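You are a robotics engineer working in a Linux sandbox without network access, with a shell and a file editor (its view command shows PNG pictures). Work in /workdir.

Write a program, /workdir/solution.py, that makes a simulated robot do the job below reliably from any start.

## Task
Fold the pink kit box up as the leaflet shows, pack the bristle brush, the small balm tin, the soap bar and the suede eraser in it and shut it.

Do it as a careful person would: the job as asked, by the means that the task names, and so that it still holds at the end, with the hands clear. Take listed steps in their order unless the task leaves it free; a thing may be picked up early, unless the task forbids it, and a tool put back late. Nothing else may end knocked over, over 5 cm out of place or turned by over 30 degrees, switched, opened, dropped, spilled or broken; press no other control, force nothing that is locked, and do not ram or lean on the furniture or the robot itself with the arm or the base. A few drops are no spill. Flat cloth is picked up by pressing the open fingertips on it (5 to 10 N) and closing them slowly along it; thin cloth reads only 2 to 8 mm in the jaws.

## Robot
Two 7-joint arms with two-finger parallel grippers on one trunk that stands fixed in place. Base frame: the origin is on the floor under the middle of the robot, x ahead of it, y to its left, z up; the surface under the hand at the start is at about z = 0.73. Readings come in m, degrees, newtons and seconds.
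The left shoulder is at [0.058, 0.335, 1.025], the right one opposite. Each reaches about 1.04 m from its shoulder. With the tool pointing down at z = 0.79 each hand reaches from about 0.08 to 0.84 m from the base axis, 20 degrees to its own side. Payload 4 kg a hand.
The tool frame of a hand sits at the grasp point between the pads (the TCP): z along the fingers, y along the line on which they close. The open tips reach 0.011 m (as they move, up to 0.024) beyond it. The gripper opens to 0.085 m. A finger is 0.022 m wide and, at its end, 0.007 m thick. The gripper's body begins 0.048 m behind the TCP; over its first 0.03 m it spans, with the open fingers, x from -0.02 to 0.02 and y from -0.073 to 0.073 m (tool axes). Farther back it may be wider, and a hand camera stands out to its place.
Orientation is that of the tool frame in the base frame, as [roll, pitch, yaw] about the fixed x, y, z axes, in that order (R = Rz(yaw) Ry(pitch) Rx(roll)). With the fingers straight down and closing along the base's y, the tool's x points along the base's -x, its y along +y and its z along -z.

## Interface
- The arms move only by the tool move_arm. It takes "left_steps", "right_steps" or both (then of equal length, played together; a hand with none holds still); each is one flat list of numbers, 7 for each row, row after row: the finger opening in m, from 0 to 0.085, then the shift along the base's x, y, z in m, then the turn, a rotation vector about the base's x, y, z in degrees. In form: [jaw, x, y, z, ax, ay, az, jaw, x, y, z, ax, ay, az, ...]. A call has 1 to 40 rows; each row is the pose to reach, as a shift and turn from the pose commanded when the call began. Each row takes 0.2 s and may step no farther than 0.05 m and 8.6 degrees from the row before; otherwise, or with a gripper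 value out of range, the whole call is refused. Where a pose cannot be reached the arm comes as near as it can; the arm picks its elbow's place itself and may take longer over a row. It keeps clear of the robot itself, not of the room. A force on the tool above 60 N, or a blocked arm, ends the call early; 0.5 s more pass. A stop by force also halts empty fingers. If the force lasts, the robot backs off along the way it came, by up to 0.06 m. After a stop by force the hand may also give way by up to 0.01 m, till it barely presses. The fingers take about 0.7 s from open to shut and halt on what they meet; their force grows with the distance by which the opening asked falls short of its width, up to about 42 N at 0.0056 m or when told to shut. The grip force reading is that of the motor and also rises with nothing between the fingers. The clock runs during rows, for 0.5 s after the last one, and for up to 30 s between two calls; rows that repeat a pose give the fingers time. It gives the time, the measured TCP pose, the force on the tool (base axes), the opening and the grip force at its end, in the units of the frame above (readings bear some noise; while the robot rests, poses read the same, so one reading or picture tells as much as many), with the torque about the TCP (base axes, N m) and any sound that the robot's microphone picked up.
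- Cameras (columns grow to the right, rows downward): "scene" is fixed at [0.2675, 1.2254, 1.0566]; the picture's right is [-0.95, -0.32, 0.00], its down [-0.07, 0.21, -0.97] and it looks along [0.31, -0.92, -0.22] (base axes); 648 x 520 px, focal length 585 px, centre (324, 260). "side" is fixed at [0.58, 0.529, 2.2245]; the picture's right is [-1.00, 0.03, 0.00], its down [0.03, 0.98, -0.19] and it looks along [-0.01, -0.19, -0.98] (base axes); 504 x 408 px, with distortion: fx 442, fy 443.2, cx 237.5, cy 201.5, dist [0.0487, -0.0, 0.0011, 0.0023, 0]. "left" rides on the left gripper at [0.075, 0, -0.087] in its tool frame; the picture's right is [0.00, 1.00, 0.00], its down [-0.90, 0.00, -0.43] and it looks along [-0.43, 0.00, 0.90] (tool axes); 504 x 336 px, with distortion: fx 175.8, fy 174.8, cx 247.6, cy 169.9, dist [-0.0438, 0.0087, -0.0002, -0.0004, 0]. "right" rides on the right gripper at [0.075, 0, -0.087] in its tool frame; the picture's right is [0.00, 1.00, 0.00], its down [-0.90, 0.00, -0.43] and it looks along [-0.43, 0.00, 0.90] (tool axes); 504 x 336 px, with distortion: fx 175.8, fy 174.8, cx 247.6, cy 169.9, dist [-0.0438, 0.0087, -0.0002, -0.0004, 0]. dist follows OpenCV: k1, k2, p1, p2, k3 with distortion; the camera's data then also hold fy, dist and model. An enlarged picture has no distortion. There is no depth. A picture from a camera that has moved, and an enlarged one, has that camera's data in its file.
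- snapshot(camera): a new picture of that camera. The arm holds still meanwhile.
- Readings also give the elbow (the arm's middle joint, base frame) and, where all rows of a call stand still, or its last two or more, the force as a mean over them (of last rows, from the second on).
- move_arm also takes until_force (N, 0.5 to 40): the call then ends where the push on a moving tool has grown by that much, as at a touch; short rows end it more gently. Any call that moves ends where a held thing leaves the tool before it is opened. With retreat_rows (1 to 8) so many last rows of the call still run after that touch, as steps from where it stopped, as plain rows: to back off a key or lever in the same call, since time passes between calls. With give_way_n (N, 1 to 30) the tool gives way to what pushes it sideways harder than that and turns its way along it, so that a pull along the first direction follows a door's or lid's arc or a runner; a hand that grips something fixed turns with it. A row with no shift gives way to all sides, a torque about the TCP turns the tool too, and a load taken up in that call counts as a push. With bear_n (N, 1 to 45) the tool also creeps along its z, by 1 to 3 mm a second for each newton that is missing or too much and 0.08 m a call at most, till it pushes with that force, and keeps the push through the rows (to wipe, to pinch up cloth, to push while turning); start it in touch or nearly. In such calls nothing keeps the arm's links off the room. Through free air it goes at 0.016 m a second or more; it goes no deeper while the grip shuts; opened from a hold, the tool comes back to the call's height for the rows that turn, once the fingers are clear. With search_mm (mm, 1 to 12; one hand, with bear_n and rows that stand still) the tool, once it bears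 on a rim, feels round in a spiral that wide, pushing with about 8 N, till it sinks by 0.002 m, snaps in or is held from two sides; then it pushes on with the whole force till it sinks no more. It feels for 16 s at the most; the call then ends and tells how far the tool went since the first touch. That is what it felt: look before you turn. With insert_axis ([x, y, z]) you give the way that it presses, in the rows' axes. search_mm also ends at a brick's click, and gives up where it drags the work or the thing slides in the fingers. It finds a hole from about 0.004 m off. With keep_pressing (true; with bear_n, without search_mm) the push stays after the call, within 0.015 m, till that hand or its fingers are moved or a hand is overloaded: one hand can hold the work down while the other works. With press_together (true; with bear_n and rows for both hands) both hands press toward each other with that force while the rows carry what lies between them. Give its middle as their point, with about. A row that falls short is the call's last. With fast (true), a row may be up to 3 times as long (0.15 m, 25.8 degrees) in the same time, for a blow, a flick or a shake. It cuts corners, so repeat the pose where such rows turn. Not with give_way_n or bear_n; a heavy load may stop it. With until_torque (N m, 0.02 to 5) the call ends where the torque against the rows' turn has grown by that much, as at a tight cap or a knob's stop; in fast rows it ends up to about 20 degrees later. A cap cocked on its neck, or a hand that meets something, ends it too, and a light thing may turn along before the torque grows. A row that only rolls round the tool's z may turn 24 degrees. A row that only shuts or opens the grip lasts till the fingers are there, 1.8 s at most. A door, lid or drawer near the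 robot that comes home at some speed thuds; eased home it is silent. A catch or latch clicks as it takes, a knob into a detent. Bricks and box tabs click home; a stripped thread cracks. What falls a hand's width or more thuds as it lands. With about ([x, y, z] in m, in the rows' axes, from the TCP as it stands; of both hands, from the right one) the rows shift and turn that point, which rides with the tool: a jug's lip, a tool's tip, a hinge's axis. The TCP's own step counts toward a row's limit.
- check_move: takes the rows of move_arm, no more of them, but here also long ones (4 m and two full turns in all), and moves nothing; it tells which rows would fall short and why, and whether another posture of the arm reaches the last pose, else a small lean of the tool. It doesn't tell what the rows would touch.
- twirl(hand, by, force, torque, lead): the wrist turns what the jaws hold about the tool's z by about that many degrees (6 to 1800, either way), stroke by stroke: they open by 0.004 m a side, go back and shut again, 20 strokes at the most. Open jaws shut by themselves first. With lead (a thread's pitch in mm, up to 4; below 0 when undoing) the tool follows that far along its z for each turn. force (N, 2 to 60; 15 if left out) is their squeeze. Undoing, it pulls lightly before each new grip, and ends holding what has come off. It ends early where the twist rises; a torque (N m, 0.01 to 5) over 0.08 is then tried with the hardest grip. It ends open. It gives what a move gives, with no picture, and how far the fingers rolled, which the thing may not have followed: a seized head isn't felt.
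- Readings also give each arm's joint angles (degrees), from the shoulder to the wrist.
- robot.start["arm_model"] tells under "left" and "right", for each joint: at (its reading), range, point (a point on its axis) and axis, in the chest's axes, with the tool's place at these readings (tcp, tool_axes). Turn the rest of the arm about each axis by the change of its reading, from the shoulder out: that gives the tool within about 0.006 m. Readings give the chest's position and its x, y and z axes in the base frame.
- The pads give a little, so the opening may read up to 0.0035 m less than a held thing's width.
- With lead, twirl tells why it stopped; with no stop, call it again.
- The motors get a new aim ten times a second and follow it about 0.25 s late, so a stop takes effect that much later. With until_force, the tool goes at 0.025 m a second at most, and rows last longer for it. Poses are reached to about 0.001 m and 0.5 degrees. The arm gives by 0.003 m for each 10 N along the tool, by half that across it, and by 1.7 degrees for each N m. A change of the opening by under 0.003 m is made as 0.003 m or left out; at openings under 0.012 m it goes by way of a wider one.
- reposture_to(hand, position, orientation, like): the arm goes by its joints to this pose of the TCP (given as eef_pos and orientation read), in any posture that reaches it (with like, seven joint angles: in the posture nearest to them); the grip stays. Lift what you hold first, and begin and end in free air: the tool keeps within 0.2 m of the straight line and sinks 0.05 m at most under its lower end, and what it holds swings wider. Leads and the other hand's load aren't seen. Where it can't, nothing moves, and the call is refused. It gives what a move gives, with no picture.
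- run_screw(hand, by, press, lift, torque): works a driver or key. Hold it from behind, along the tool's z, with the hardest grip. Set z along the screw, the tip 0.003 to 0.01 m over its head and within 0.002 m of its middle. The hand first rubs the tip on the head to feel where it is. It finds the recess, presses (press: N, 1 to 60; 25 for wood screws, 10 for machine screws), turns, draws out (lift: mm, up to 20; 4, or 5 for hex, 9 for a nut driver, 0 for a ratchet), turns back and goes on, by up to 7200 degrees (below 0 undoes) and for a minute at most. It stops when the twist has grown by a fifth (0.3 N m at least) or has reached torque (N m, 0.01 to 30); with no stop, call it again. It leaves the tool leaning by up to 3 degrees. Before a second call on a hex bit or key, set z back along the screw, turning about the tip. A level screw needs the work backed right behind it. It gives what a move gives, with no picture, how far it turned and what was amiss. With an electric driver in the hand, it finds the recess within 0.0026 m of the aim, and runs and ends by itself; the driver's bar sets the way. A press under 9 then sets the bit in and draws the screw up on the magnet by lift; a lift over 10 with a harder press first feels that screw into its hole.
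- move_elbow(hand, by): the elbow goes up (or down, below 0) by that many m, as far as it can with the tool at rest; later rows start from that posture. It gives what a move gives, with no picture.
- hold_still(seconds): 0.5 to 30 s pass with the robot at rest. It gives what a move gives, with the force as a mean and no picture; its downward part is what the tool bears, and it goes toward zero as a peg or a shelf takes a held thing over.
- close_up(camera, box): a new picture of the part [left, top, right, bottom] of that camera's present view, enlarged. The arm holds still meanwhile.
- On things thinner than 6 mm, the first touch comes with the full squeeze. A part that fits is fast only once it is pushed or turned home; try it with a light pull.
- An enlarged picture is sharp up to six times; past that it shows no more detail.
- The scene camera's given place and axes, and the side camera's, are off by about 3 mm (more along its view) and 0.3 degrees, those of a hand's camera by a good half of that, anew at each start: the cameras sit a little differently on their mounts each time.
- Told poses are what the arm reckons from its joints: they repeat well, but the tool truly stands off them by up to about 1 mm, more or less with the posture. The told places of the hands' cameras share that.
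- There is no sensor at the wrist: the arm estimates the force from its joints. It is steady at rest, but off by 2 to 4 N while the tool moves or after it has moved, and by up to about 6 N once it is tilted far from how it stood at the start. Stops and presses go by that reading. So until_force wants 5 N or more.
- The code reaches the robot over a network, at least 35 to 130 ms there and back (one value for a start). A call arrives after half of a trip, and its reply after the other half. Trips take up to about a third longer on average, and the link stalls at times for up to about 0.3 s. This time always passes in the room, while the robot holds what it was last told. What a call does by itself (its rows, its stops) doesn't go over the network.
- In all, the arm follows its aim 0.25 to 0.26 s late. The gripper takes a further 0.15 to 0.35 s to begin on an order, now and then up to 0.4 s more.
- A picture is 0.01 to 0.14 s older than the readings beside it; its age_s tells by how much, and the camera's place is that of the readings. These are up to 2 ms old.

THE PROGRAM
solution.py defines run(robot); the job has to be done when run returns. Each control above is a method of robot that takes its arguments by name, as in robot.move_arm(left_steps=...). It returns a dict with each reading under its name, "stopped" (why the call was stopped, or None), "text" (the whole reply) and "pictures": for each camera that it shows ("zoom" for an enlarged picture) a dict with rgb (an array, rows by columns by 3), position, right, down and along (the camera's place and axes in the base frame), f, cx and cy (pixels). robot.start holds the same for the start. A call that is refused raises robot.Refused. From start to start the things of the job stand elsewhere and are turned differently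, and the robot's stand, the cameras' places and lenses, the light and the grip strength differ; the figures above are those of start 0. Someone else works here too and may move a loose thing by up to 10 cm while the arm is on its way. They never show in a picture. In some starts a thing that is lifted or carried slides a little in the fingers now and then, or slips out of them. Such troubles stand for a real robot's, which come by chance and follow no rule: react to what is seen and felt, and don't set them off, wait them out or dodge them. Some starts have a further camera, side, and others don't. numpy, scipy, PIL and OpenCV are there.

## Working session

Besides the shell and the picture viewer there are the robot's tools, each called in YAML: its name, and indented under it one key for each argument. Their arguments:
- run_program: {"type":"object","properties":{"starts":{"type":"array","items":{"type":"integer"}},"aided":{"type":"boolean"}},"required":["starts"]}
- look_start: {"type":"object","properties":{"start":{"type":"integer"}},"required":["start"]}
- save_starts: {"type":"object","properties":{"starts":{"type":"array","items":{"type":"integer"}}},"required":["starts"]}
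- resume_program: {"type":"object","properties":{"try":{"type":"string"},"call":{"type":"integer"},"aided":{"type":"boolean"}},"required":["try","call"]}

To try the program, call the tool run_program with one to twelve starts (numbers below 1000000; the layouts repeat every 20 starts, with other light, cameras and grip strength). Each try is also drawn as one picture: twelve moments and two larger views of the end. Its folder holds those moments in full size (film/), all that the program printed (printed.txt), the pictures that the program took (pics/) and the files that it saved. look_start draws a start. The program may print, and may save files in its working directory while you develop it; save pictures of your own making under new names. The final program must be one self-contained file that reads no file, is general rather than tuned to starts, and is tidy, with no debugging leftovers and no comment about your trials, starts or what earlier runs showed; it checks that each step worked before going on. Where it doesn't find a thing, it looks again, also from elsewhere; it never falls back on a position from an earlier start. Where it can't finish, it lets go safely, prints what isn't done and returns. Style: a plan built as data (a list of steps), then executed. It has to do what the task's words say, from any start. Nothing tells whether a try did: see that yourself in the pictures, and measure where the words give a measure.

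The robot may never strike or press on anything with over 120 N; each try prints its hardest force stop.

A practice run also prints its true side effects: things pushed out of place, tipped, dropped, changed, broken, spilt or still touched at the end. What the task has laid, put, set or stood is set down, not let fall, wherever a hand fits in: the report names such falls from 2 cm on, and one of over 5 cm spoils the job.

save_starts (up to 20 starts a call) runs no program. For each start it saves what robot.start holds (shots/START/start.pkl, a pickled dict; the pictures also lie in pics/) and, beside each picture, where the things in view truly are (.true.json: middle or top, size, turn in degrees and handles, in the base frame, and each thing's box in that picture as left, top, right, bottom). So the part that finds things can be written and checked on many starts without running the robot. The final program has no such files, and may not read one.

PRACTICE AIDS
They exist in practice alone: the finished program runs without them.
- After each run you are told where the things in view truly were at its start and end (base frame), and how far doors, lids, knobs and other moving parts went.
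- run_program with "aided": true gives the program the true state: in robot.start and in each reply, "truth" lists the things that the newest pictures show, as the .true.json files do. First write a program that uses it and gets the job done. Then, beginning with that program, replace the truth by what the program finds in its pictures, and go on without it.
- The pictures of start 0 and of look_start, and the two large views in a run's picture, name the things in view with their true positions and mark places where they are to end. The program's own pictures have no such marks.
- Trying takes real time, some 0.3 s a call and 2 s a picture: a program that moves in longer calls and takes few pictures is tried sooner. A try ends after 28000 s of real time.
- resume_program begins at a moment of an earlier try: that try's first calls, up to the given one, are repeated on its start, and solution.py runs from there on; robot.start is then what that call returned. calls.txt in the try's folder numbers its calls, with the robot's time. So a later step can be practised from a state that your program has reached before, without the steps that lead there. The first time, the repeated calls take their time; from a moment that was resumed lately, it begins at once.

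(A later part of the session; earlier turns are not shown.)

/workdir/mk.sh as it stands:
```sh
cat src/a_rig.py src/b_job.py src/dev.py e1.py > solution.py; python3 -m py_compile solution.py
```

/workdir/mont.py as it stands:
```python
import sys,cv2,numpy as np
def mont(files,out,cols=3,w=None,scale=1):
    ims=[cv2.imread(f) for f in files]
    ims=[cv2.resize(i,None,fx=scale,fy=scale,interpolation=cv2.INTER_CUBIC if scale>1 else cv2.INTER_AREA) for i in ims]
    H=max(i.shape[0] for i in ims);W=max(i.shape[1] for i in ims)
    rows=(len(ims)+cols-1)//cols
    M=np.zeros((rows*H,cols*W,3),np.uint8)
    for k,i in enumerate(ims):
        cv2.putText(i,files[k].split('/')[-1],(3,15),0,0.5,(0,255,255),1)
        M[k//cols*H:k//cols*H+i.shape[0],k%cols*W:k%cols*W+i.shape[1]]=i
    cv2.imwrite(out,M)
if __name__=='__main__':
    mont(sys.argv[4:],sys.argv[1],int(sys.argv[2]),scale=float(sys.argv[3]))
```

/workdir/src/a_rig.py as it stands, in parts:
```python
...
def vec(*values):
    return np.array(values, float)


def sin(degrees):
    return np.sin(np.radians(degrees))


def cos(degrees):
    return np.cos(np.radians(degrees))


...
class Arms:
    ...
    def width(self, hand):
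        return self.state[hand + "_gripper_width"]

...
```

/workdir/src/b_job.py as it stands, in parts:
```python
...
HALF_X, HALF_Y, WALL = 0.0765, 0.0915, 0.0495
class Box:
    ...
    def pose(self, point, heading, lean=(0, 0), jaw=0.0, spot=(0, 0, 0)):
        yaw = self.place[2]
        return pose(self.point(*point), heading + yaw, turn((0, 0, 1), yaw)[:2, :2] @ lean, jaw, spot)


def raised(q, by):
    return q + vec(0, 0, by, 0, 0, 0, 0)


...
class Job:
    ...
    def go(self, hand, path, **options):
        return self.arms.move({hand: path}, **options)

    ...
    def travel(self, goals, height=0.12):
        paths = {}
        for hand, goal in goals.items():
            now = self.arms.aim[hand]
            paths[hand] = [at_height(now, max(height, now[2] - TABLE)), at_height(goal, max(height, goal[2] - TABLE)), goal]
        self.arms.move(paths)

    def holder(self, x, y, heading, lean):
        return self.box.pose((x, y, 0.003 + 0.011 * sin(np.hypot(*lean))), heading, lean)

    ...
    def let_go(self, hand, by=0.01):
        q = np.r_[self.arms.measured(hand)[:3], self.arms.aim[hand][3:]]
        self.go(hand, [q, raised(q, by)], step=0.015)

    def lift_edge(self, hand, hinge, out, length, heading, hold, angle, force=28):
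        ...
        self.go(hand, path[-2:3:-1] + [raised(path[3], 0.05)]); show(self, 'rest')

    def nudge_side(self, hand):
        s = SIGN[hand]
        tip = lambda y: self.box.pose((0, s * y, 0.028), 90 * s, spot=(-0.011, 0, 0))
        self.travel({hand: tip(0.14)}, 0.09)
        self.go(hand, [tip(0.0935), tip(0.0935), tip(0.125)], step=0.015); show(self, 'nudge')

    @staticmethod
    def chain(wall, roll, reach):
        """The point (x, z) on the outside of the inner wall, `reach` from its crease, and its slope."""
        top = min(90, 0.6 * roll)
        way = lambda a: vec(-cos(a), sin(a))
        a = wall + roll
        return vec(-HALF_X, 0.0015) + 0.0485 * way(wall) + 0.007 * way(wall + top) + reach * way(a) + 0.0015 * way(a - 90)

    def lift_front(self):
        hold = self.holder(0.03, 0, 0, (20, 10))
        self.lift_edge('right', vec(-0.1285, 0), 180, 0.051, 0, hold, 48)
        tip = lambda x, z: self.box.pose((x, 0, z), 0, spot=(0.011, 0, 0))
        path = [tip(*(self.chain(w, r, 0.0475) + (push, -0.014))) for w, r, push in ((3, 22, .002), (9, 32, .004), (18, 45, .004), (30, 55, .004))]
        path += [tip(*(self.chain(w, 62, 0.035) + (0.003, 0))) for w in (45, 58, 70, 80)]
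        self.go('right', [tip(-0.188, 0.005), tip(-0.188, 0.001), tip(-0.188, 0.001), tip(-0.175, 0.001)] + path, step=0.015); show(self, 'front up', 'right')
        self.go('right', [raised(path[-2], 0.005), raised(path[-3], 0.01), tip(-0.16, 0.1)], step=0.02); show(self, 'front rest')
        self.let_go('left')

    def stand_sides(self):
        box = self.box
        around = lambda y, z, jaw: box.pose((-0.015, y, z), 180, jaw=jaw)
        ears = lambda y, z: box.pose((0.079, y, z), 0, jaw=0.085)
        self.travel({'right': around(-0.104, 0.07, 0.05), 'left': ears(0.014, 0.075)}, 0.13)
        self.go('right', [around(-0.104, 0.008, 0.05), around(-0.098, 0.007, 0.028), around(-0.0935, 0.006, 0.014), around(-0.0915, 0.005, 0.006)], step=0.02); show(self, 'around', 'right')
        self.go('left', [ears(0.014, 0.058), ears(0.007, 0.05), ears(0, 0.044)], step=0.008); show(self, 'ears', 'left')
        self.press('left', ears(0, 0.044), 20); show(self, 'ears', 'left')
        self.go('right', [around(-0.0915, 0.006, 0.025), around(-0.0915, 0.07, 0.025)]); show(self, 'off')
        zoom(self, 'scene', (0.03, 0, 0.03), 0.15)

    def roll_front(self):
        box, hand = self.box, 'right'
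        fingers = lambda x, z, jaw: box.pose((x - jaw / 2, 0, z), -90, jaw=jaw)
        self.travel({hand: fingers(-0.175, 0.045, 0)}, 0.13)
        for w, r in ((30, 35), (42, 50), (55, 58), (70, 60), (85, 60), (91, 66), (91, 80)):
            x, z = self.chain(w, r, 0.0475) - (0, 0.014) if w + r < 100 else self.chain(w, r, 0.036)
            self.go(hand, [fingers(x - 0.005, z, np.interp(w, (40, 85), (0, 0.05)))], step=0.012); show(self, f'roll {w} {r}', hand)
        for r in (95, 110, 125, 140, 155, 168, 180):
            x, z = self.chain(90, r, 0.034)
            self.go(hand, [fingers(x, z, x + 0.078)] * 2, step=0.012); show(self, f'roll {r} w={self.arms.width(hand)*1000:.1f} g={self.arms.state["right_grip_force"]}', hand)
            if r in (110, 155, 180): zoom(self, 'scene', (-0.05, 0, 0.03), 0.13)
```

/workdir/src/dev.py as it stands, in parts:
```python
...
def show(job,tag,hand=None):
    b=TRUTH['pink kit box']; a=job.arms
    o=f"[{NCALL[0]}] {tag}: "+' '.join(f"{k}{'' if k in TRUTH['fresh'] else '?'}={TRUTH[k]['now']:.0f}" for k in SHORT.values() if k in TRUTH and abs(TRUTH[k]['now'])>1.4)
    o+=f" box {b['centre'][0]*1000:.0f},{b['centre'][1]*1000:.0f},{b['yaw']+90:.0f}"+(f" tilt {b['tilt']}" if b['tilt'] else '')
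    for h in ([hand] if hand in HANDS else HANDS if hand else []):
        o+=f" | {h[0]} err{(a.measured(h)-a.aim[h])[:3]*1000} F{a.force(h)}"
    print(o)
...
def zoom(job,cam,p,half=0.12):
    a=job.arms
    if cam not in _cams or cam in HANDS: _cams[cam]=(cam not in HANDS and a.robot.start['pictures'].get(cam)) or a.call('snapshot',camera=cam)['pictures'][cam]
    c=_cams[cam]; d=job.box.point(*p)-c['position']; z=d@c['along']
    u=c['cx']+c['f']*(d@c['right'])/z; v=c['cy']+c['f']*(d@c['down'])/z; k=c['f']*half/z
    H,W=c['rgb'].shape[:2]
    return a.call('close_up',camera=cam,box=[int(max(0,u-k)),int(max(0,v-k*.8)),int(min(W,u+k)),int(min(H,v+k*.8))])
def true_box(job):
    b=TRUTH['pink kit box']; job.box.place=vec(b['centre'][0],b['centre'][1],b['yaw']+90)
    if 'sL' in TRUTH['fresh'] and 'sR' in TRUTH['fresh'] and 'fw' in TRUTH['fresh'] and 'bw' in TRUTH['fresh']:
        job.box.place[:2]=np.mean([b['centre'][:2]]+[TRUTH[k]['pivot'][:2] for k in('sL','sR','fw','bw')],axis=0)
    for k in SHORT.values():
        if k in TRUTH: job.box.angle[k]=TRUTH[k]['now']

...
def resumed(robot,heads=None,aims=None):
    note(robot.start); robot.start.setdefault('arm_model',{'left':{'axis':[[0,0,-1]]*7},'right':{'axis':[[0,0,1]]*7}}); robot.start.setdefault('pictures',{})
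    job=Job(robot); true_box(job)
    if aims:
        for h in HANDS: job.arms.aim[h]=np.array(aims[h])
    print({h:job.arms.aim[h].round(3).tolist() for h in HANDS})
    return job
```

resume_program:
  try: "023_start19"
  call: 72
  aided: true

```text
start 19: the program ran to its end; ended at 157 s after 18 calls; force stops 0; side effects: ck box front is still touched; ck box roll is still touched; ck box inner is still touched; ck box right back ear is still touched; ck box left back ear is still touched; picture: runs/024_start19/film.png
truly, at the start (base frame, m): pink kit box middle [0.435, 0.155, 0.731], turned -90.0 degrees; bristle brush middle [0.505, -0.16, 0.749], turned -90.0 degrees; pink kit box inside top [0.437, 0.155, 0.733], turned -90.0 degrees; small balm tin middle [0.43, -0.095, 0.748], turned -90.0 degrees; soap bar middle [0.425, -0.188, 0.748], turned -86.0 degrees; suede eraser middle [0.352, -0.13, 0.747], turned -95.0 degrees; goods board middle [0.43, -0.14, 0.734], turned -90.0 degrees; pink kit box front wall middle [0.334, 0.155, 0.731], turned to -0.0 degrees (shut 90.0, open 0.0); pink kit box back wall middle [0.537, 0.155, 0.731], turned to -0.0 degrees (shut 90.0, open 0.0); pink kit box right side middle [0.435, 0.039, 0.731], turned to 0.0 degrees (shut 90.0, open 0.0); pink kit box left side middle [0.435, 0.271, 0.731], turned to 0.0 degrees (shut 90.0, open 0.0); pink kit box wall top middle [0.306, 0.155, 0.731], turned to -0.0 degrees (shut 90.0, open 0.0); pink kit box right back ear middle [0.536, 0.039, 0.731], turned to 0.0 degrees (shut 90.0, open 0.0); pink kit box right front ear middle [0.333, 0.039, 0.731], turned to -0.0 degrees (shut 90.0, open 0.0); pink kit box inner wall middle [0.279, 0.155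, 0.731], turned to 0.0 degrees (shut 90.0, open 0.0); pink kit box left front ear middle [0.333, 0.271, 0.731], turned to -0.0 degrees (shut 90.0, open 0.0)
truly, at the end (base frame, m): pink kit box middle [0.433, 0.16, 0.749], turned -90.0 degrees; bristle brush middle [0.505, -0.16, 0.749], turned -90.0 degrees; pink kit box inside top [0.435, 0.16, 0.75], turned -90.0 degrees; small balm tin middle [0.43, -0.095, 0.748], turned -90.0 degrees; soap bar middle [0.425, -0.188, 0.748], turned -86.0 degrees; suede eraser middle [0.352, -0.13, 0.747], turned -95.0 degrees; pink kit box wall top middle [0.359, 0.16, 0.819], turned to -2.6 degrees (shut 90.0, open 0.0); pink kit box inner wall middle [0.367, 0.16, 0.845], turned to 23.5 degrees (shut 90.0, open 0.0); pink kit box front wall middle [0.359, 0.16, 0.792], turned to 76.8 degrees (shut 90.0, open 0.0); pink kit box back wall middle [0.532, 0.16, 0.731], turned to 13.4 degrees (shut 90.0, open 0.0); pink kit box right back ear middle [0.516, 0.094, 0.756], turned to 78.1 degrees (shut 90.0, open 0.0); pink kit box right front ear middle [0.367, 0.097, 0.791], turned to 88.3 degrees (shut 90.0, open 0.0); pink kit box left front ear middle [0.367, 0.225, 0.793], turned to 87.7 degrees (shut 90.0, open 0.0); pink kit box left back ear middle [0.518, 0.227, 0.757], turned to 74.7 degrees (shut 90.0, open 0.0); pink kit box lid middle [0.628, 0.159, 0.732], turned to 0.0 degrees (shut 90.0, open 0.0); pink kit box right side middle [0.439, 0.067, 0.773], turned to 87.7 degrees (shut 90.0, open 0.0)
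truly, parts that move: pink kit box front wall turns from 90 (shut) to 0 (open) degrees: -0 at the start, -0.1 to 90.5 on the way, 76.8 at the end; pink kit box back wall turns from 90 (shut) to 0 (open) degrees: -0 at the start, -0 to 13.4 on the way, 13.4 at the end; pink kit box right side turns from 90 (shut) to 0 (open) degrees: 0 at the start, 0 to 135.9 on the way, 87.7 at the end; pink kit box left side turns from 90 (shut) to 0 (open) degrees: 0 at the start, 0 to 137.2 on the way, 89.3 at the end; pink kit box wall top turns from 90 (shut) to 0 (open) degrees: -0 at the start, -4.6 to 15.8 on the way, -2.6 at the end; pink kit box right back ear turns from 90 (shut) to 0 (open) degrees: 0 at the start, -2.5 to 158 on the way, 78.1 at the end; pink kit box right front ear turns from 90 (shut) to 0 (open) degrees: -0 at the start, -2.5 to 157.7 on the way, 88.3 at the end; pink kit box inner wall turns from 90 (shut) to 0 (open) degrees: 0 at the start, 0 to 111.5 on the way, 23.5 at the end
{'left': [0.518, 0.153, 0.776, -0.009, -0.8, 1.3, 0.085], 'right': [0.371, 0.16, 0.814, -90.001, -0.3, -0.2, 0.052]}
[1] roll -30 62 w=50.0 g=0.1: sL=92 sR=92 feL=90 feR=90 beL=76 beR=78 fw=90 top=15 in=56 box 436,160,0 | r err[-0.5  0.  -0.4] F[-4.3  0.3  1.6]
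[2] roll -30 46 w=50.8 g=2.9: sL=92 sR=92 feL=90 feR=90 beL=76 beR=78 fw=90 top=16 in=80 box 436,160,0 | r err[-0.7  0.3  1.2] F[-2.6  0.9  5.9]
[3] roll -20 39 w=60.4 g=2.0: sL=92 sR=92 feL=90 feR=90 beL=76 beR=78 fw=90 top=15 in=89 box 436,160,0 | r err[-1.3 -0.2  0.2] F[-5.2  0.2  5.7]
[6] roll -23 24 w=56.4 g=3.0: sL=92 sR=92 feL=90 feR=90 beL=76 beR=78 fw=90 top=14 in=112 box 436,160,0 | r err[-1.3 -0.1  0.4] F[-3.5  0.   3.8]
   STOP 7 stopped in row 2 (right hand): the held thing left the tool; the commanded pose is now the measured one
[7] roll -31 14 w=48.4 g=4.3: sL=90 sR=90 feL=90 feR=90 beL=76 beR=78 fw=88 top=3 in=62 box 436,160,0 | r err[0. 0. 0.] F[-0.5  0.3  1.2]
[9] roll -43 12 w=48.4 g=19.9: sL=89 sR=90 feL=89 feR=89 beL=75 beR=77 fw=87 top=-5 in=68 box 437,160,0 | r err[-1.8  0.3  2.9] F[-4.6 -2.2  8.3]
[10] roll -58 12 w=48.4 g=17.0: sL=89 sR=90 feL=89 feR=89 beL=75 beR=77 fw=80 in=70 box 437,160,0 | r err[-0.5  0.2  1.7] F[-4.3 -3.1  4. ]
[12] roll -66 12 w=48.4 g=16.0: sL=89 sR=90 feL=89 feR=89 beL=75 beR=77 fw=76 in=72 box 437,160,0 | r err[0.1 0.3 0.5] F[-2.8 -1.4  0.6]
[13] roll -69 12 w=48.8 g=16.7: sL=89 sR=90 feL=89 feR=89 beL=75 beR=77 fw=75 in=73 box 437,160,0 | r err[0.5 0.3 0.1] F[-1.7 -1.7  1.5]
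[14] roll -72 12 w=48.4 g=16.0: sL=89 sR=90 feL=88 feR=89 beL=75 beR=77 fw=74 top=2 in=73 box 437,161,0 | r err[0.6 0.6 0.3] F[-0.9 -0.9 -0.9]
[16] open: sL=89 sR=90 feL=89 feR=89 beL=75 beR=77 fw=78 in=70 box 437,161,0
   STOP 17 stopped in row 2 (right hand): the held thing left the tool; the commanded pose is now the measured one
[17] up: sL?=89 sR=88 feL=88 feR=88 beL=75 beR=78 fw=77 top=-3 in=24 bw=13 box 433,160,0 tilt 13
```

```bash
cd /workdir; python3 mont.py v/a.png 2 1.0 $(ls runs/024_start19/pics/*zoom*.png | tail -5 | head -4)
```

```text
(no output)
```

View /workdir/v/a.png

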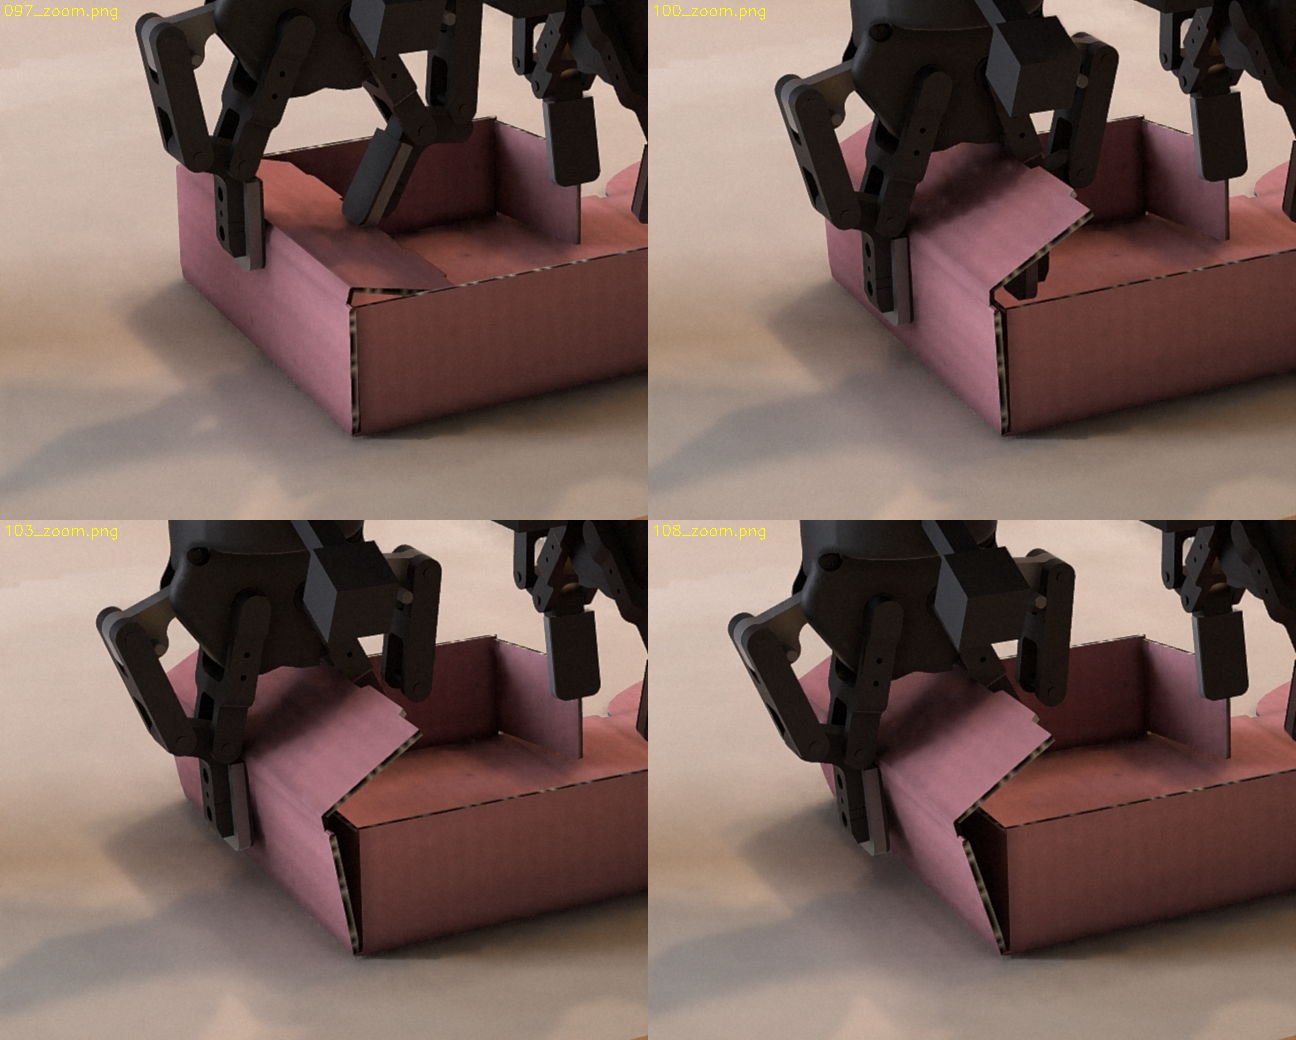

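```bash
cd /workdir; python3 - <<'E'
s=open('src/b_job.py').read()
a=s.index('    @staticmethod\n    def chain'); b=s.index('    def stand_sides')
s=s[:a]+'''    @staticmethod
    def chain(wall, top, inner, reach):
        """The point (x, z) on the outside of the inner wall, `reach` from its crease."""
        way = lambda a: vec(-cos(a), sin(a))
        a = wall + top + inner
        return vec(-HALF_X, 0.0015) + 0.0485 * way(wall) + 0.007 * way(wall + top) + reach * way(a) + 0.0015 * way(a - 90)

    def lift_front(self):
        hold = self.holder(0.03, 0, 0, (20, 10))
        self.lift_edge('right', vec(-0.132, 0), 180, 0.0475, 0, hold, 41)
        tip = lambda x, z: self.box.pose((x, 0, z), 0, spot=(0.011, 0, 0))
        path = [tip(*(self.chain(w, t, i, 0.0475) + (push, -0.014))) for w, t, i, push in ((3, 8, 14, .002), (8, 14, 20, .005), (15, 25, 22, .005), (28, 33, 22, .003))]
        path += [tip(*(self.chain(w, 35, 22, 0.035) + (0.002, 0))) for w in (45, 58, 70, 78)]
        self.go('right', [tip(-0.188, 0.005), tip(-0.188, 0.001), tip(-0.188, 0.001), tip(-0.175, 0.001)] + path, step=0.015); show(self, 'front up', 'right')
        self.go('right', [raised(path[-2], 0.005), raised(path[-3], 0.01), tip(-0.16, 0.1)], step=0.02); show(self, 'front rest')
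        self.let_go('left')

'''+s[b:]
a=s.index('    def roll_front')
s=s[:a]+'''    def roll_front(self):
        box, hand = self.box, 'right'
        shut = lambda x, z: box.pose((x, 0, z), -90)
        self.travel({hand: shut(-0.175, 0.05)}, 0.13)
        for w, t, i, r in ((45, 15, 15, .03), (65, 20, 20, .028), (88, 25, 22, .022), (90, 40, 25, .017), (90, 55, 28, .015), (90, 70, 30, .015), (90, 88, 32, .015)):
            x, z = self.chain(w, t, i, r)
            self.go(hand, [shut(x + np.interp(w + t + i, (160, 200), (-0.004, 0.004)), z - np.interp(t, (25, 55), (0, 0.006)))], step=0.012); show(self, f'crease {w} {t} {i}', hand)
        zoom(self, 'scene', (-0.05, 0, 0.03), 0.13)
        fingers = lambda x, z, front=-0.078: box.pose(((x + front) / 2, 0, z), -90, jaw=x - front)
        self.go(hand, [shut(-0.055, 0.066), fingers(-0.05, 0.066, -0.11), fingers(-0.038, 0.062, -0.11)]); show(self, 'open', hand)
        for x, z, f in ((-32, 48, -105), (-30, 38, -90), (-33, 28, -78), (-41, 18, -78), (-50, 13, -78), (-60, 13, -78), (-69, 13, -78)):
            self.go(hand, [fingers(x / 1000, z / 1000, f / 1000)] * 2, step=0.012); show(self, f'roll {x} {z} w={self.arms.width(hand)*1000:.1f} g={self.arms.state["right_grip_force"]}', hand)
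            if x in (-33, -69): zoom(self, 'scene', (-0.05, 0, 0.03), 0.13)
        self.go(hand, [fingers(-0.06, 0.013, -0.086)] * 3); show(self, 'open')
        self.go(hand, [fingers(-0.06, 0.07, -0.086)]); show(self, 'up')
        zoom(self, 'scene', (-0.05, 0, 0.03), 0.13)
'''
open('src/b_job.py','w').write(s)
E
cat > e1.py <<'E'
def run(robot):
    job=resumed(robot); job.arms.aim['left'][6]=job.arms.aim['right'][6]=0
    job.lift_front(); true_box(job)
    job.stand_sides(); true_box(job)
    job.roll_front()
E
sh mk.sh
```

```text
(no output)
```

resume_program:
  try: "023_start19"
  call: 42
  aided: true

```text
start 19: the program ran to its end; ended at 154 s after 45 calls; force stops 0; side effects: ck box right back ear is still touched; ck box left back ear is still touched; picture: runs/025_start19/film.png
truly, at the start (base frame, m): pink kit box middle [0.435, 0.155, 0.731], turned -90.0 degrees; bristle brush middle [0.505, -0.16, 0.749], turned -90.0 degrees; pink kit box inside top [0.437, 0.155, 0.733], turned -90.0 degrees; small balm tin middle [0.43, -0.095, 0.748], turned -90.0 degrees; soap bar middle [0.425, -0.188, 0.748], turned -86.0 degrees; suede eraser middle [0.352, -0.13, 0.747], turned -95.0 degrees; goods board middle [0.43, -0.14, 0.734], turned -90.0 degrees; pink kit box front wall middle [0.334, 0.155, 0.731], turned to -0.0 degrees (shut 90.0, open 0.0); pink kit box back wall middle [0.537, 0.155, 0.731], turned to -0.0 degrees (shut 90.0, open 0.0); pink kit box right side middle [0.435, 0.039, 0.731], turned to 0.0 degrees (shut 90.0, open 0.0); pink kit box left side middle [0.435, 0.271, 0.731], turned to 0.0 degrees (shut 90.0, open 0.0); pink kit box wall top middle [0.306, 0.155, 0.731], turned to -0.0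 degrees (shut 90.0, open 0.0); pink kit box right back ear middle [0.536, 0.039, 0.731], turned to 0.0 degrees (shut 90.0, open 0.0); pink kit box right front ear middle [0.333, 0.039, 0.731], turned to -0.0 degrees (shut 90.0, open 0.0); pink kit box inner wall middle [0.279, 0.155, 0.731], turned to 0.0 degrees (shut 90.0, open 0.0); pink kit box left front ear middle [0.333, 0.271, 0.731], turned to -0.0 degrees (shut 90.0, open 0.0)
truly, at the end (base frame, m): pink kit box middle [0.438, 0.161, 0.733], turned -90.0 degrees; bristle brush middle [0.505, -0.16, 0.749], turned -90.0 degrees; pink kit box inside top [0.439, 0.161, 0.734], turned -90.0 degrees; small balm tin middle [0.43, -0.095, 0.748], turned -90.0 degrees; soap bar middle [0.425, -0.188, 0.748], turned -86.0 degrees; suede eraser middle [0.352, -0.13, 0.747], turned -95.0 degrees; pink kit box back wall middle [0.539, 0.162, 0.731], turned to 0.9 degrees (shut 90.0, open 0.0); pink kit box right back ear middle [0.517, 0.098, 0.755], turned to 78.2 degrees (shut 90.0, open 0.0); pink kit box left back ear middle [0.518, 0.226, 0.755], turned to 75.5 degrees (shut 90.0, open 0.0); pink kit box front wall middle [0.337, 0.161, 0.741], turned to 14.8 degrees (shut 90.0, open 0.0); pink kit box left front ear middle [0.362, 0.223, 0.758], turned to 85.4 degrees (shut 90.0, open 0.0); pink kit box inner wall middle [0.292, 0.16, 0.769], turned to 9.9 degrees (shut 90.0, open 0.0); pink kit box right front ear middle [0.364, 0.1, 0.757], turned to 87.6 degrees (shut 90.0, open 0.0); pink kit box wall top middle [0.311, 0.161, 0.749], turned to 22.5 degrees (shut 90.0, open 0.0); pink kit box right side middle [0.439, 0.071, 0.757], turned to 92.0 degrees (shut 90.0, open 0.0); pink kit box lid middle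 [0.635, 0.163, 0.731], turned to -0.0 degrees (shut 90.0, open 0.0)
truly, parts that move: pink kit box front wall turns from 90 (shut) to 0 (open) degrees: -0 at the start, -0 to 64.4 on the way, 14.8 at the end; pink kit box back wall turns from 90 (shut) to 0 (open) degrees: -0 at the start, -0 to 1.3 on the way, 0.9 at the end; pink kit box right side turns from 90 (shut) to 0 (open) degrees: 0 at the start, 0 to 135.9 on the way, 92 at the end; pink kit box left side turns from 90 (shut) to 0 (open) degrees: 0 at the start, 0 to 137.2 on the way, 91.2 at the end; pink kit box wall top turns from 90 (shut) to 0 (open) degrees: -0 at the start, -0.7 to 50 on the way, 22.5 at the end; pink kit box right back ear turns from 90 (shut) to 0 (open) degrees: 0 at the start, -2.5 to 158 on the way, 78.2 at the end; pink kit box right front ear turns from 90 (shut) to 0 (open) degrees: -0 at the start, -2.5 to 157.7 on the way, 87.6 at the end; pink kit box inner wall turns from 90 (shut) to 0 (open) degrees: 0 at the start, 0 to 24.3 on the way, 9.9 at the end
.8 11.7] F[ 0.3  2.3 20.7]
[21] off: sL=91 sR=92 feL?=84 feR=84 beL=75 beR=78 fw=8 top?=23 in?=10 box 438,161,0 tilt 1
[25] crease 45 15 15: sL?=91 sR=92 feL=83 feR=86 beL=75 beR=78 fw=8 top=22 in=10 box 438,161,0 tilt 1 | r err[ 0.1 -0.2  0.4] F[-0.6  0.1  0.8]
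[26] crease 65 20 20: sL?=91 sR=92 feL=83 feR=86 beL=75 beR=78 fw=9 top=22 in=10 box 438,161,0 tilt 1 | r err[-0.5  0.1 -0.3] F[-2.2  0.7 -0.8]
[27] crease 88 25 22: sL?=91 sR=92 feL=83 feR=87 beL=75 beR=78 fw=9 top=22 in=10 box 438,161,0 tilt 1 | r err[-0.2  0.4 -0.9] F[ 0.4  1.5 -1.1]
[28] crease 90 40 25: sL?=91 sR=92 feL=83 feR=87 beL=75 beR=78 fw=9 top=22 in=10 box 438,161,0 tilt 1 | r err[-0.4 -0.  -0.1] F[0.9 1.5 1.1]
[29] crease 90 55 28: sL=91 sR=92 feL=83 feR=87 beL=75 beR=78 fw=12 top=22 in=10 box 438,161,0 tilt 1 | r err[-0.1  0.4 -0.4] F[-0.5  0.2  0.8]
[30] crease 90 70 30: sL=91 sR=92 feL=84 feR=88 beL=76 beR=78 fw=12 top=22 in=10 box 438,161,0 tilt 1 | r err[0.7 0.3 0.2] F[-0.5 -0.1 -1. ]
[31] crease 90 88 32: sL=91 sR=92 feL=84 feR=88 beL=76 beR=78 fw=12 top=22 in=10 box 438,161,0 tilt 1 | r err[-0.1  0.1  0.2] F[-1.4 -1.3  0.4]
[33] open: sL?=91 sR=92 feL=84 feR=88 beL=76 beR=78 fw=13 top=22 in=10 box 438,161,0 tilt 1 | r err[-0.5  0.8 -0. ] F[-0.9  0.3 -0.3]
[34] roll -32 48 w=72.8 g=0.1: sL=91 sR=92 feL=84 feR=88 beL=76 beR=78 fw=13 top=22 in=10 box 438,161,0 tilt 1 | r err[-0.5  0.5  0.1] F[-2.  -0.5  1. ]
[35] roll -30 38 w=60.8 g=0.1: sL=91 sR=92 feL=84 feR=88 beL=76 beR=78 fw=14 top=22 in=10 box 438,161,0 tilt 1 | r err[-0.2  0.6  0.1] F[ 0.  -0.9 -0.8]
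[36] roll -33 28 w=44.8 g=0.0: sL=91 sR=92 feL=84 feR=88 beL=76 beR=78 fw=14 top=22 in=10 box 438,161,0 tilt 1 | r err[-0.3  0.1  0.6] F[ 0.3 -0.8 -1.1]
[38] roll -41 18 w=36.8 g=0.0: sL=91 sR=92 feL=85 feR=88 beL=76 beR=78 fw=14 top=22 in=10 box 438,161,0 tilt 1 | r err[-0.4  0.3 -0.2] F[ 1.8  0.5 -0.2]
[39] roll -50 13 w=27.6 g=0.1: sL=91 sR=92 feL=85 feR=88 beL=76 beR=78 fw=14 top=22 in=10 box 438,161,0 tilt 1 | r err[0.  0.4 0.2] F[ 0.2 -0.1 -0.6]
[40] roll -60 13 w=17.6 g=0.0: sL=91 sR=92 feL=85 feR=88 beL=76 beR=78 fw=14 top=22 in=10 box 438,161,0 tilt 1 | r err[-0.1  0.6 -0.1] F[ 1.1 -0.5 -0.4]
[41] roll -69 13 w=9.2 g=0.1: sL=91 sR=92 feL=85 feR=88 beL=76 beR=78 fw=14 top=22 in=10 box 438,161,0 tilt 1 | r err[0.  0.8 0. ] F[-0.4 -1.6  0.1]
[43] open: sL=91 sR=92 feL=85 feR=88 beL=76 beR=78 fw=15 top=22 in=10 box 438,161,0 tilt 1
[44] up: sL?=91 sR=92 feL=85 feR=88 beL=76 beR=78 fw=15 top=22 in=10 box 438,161,0 tilt 1
```

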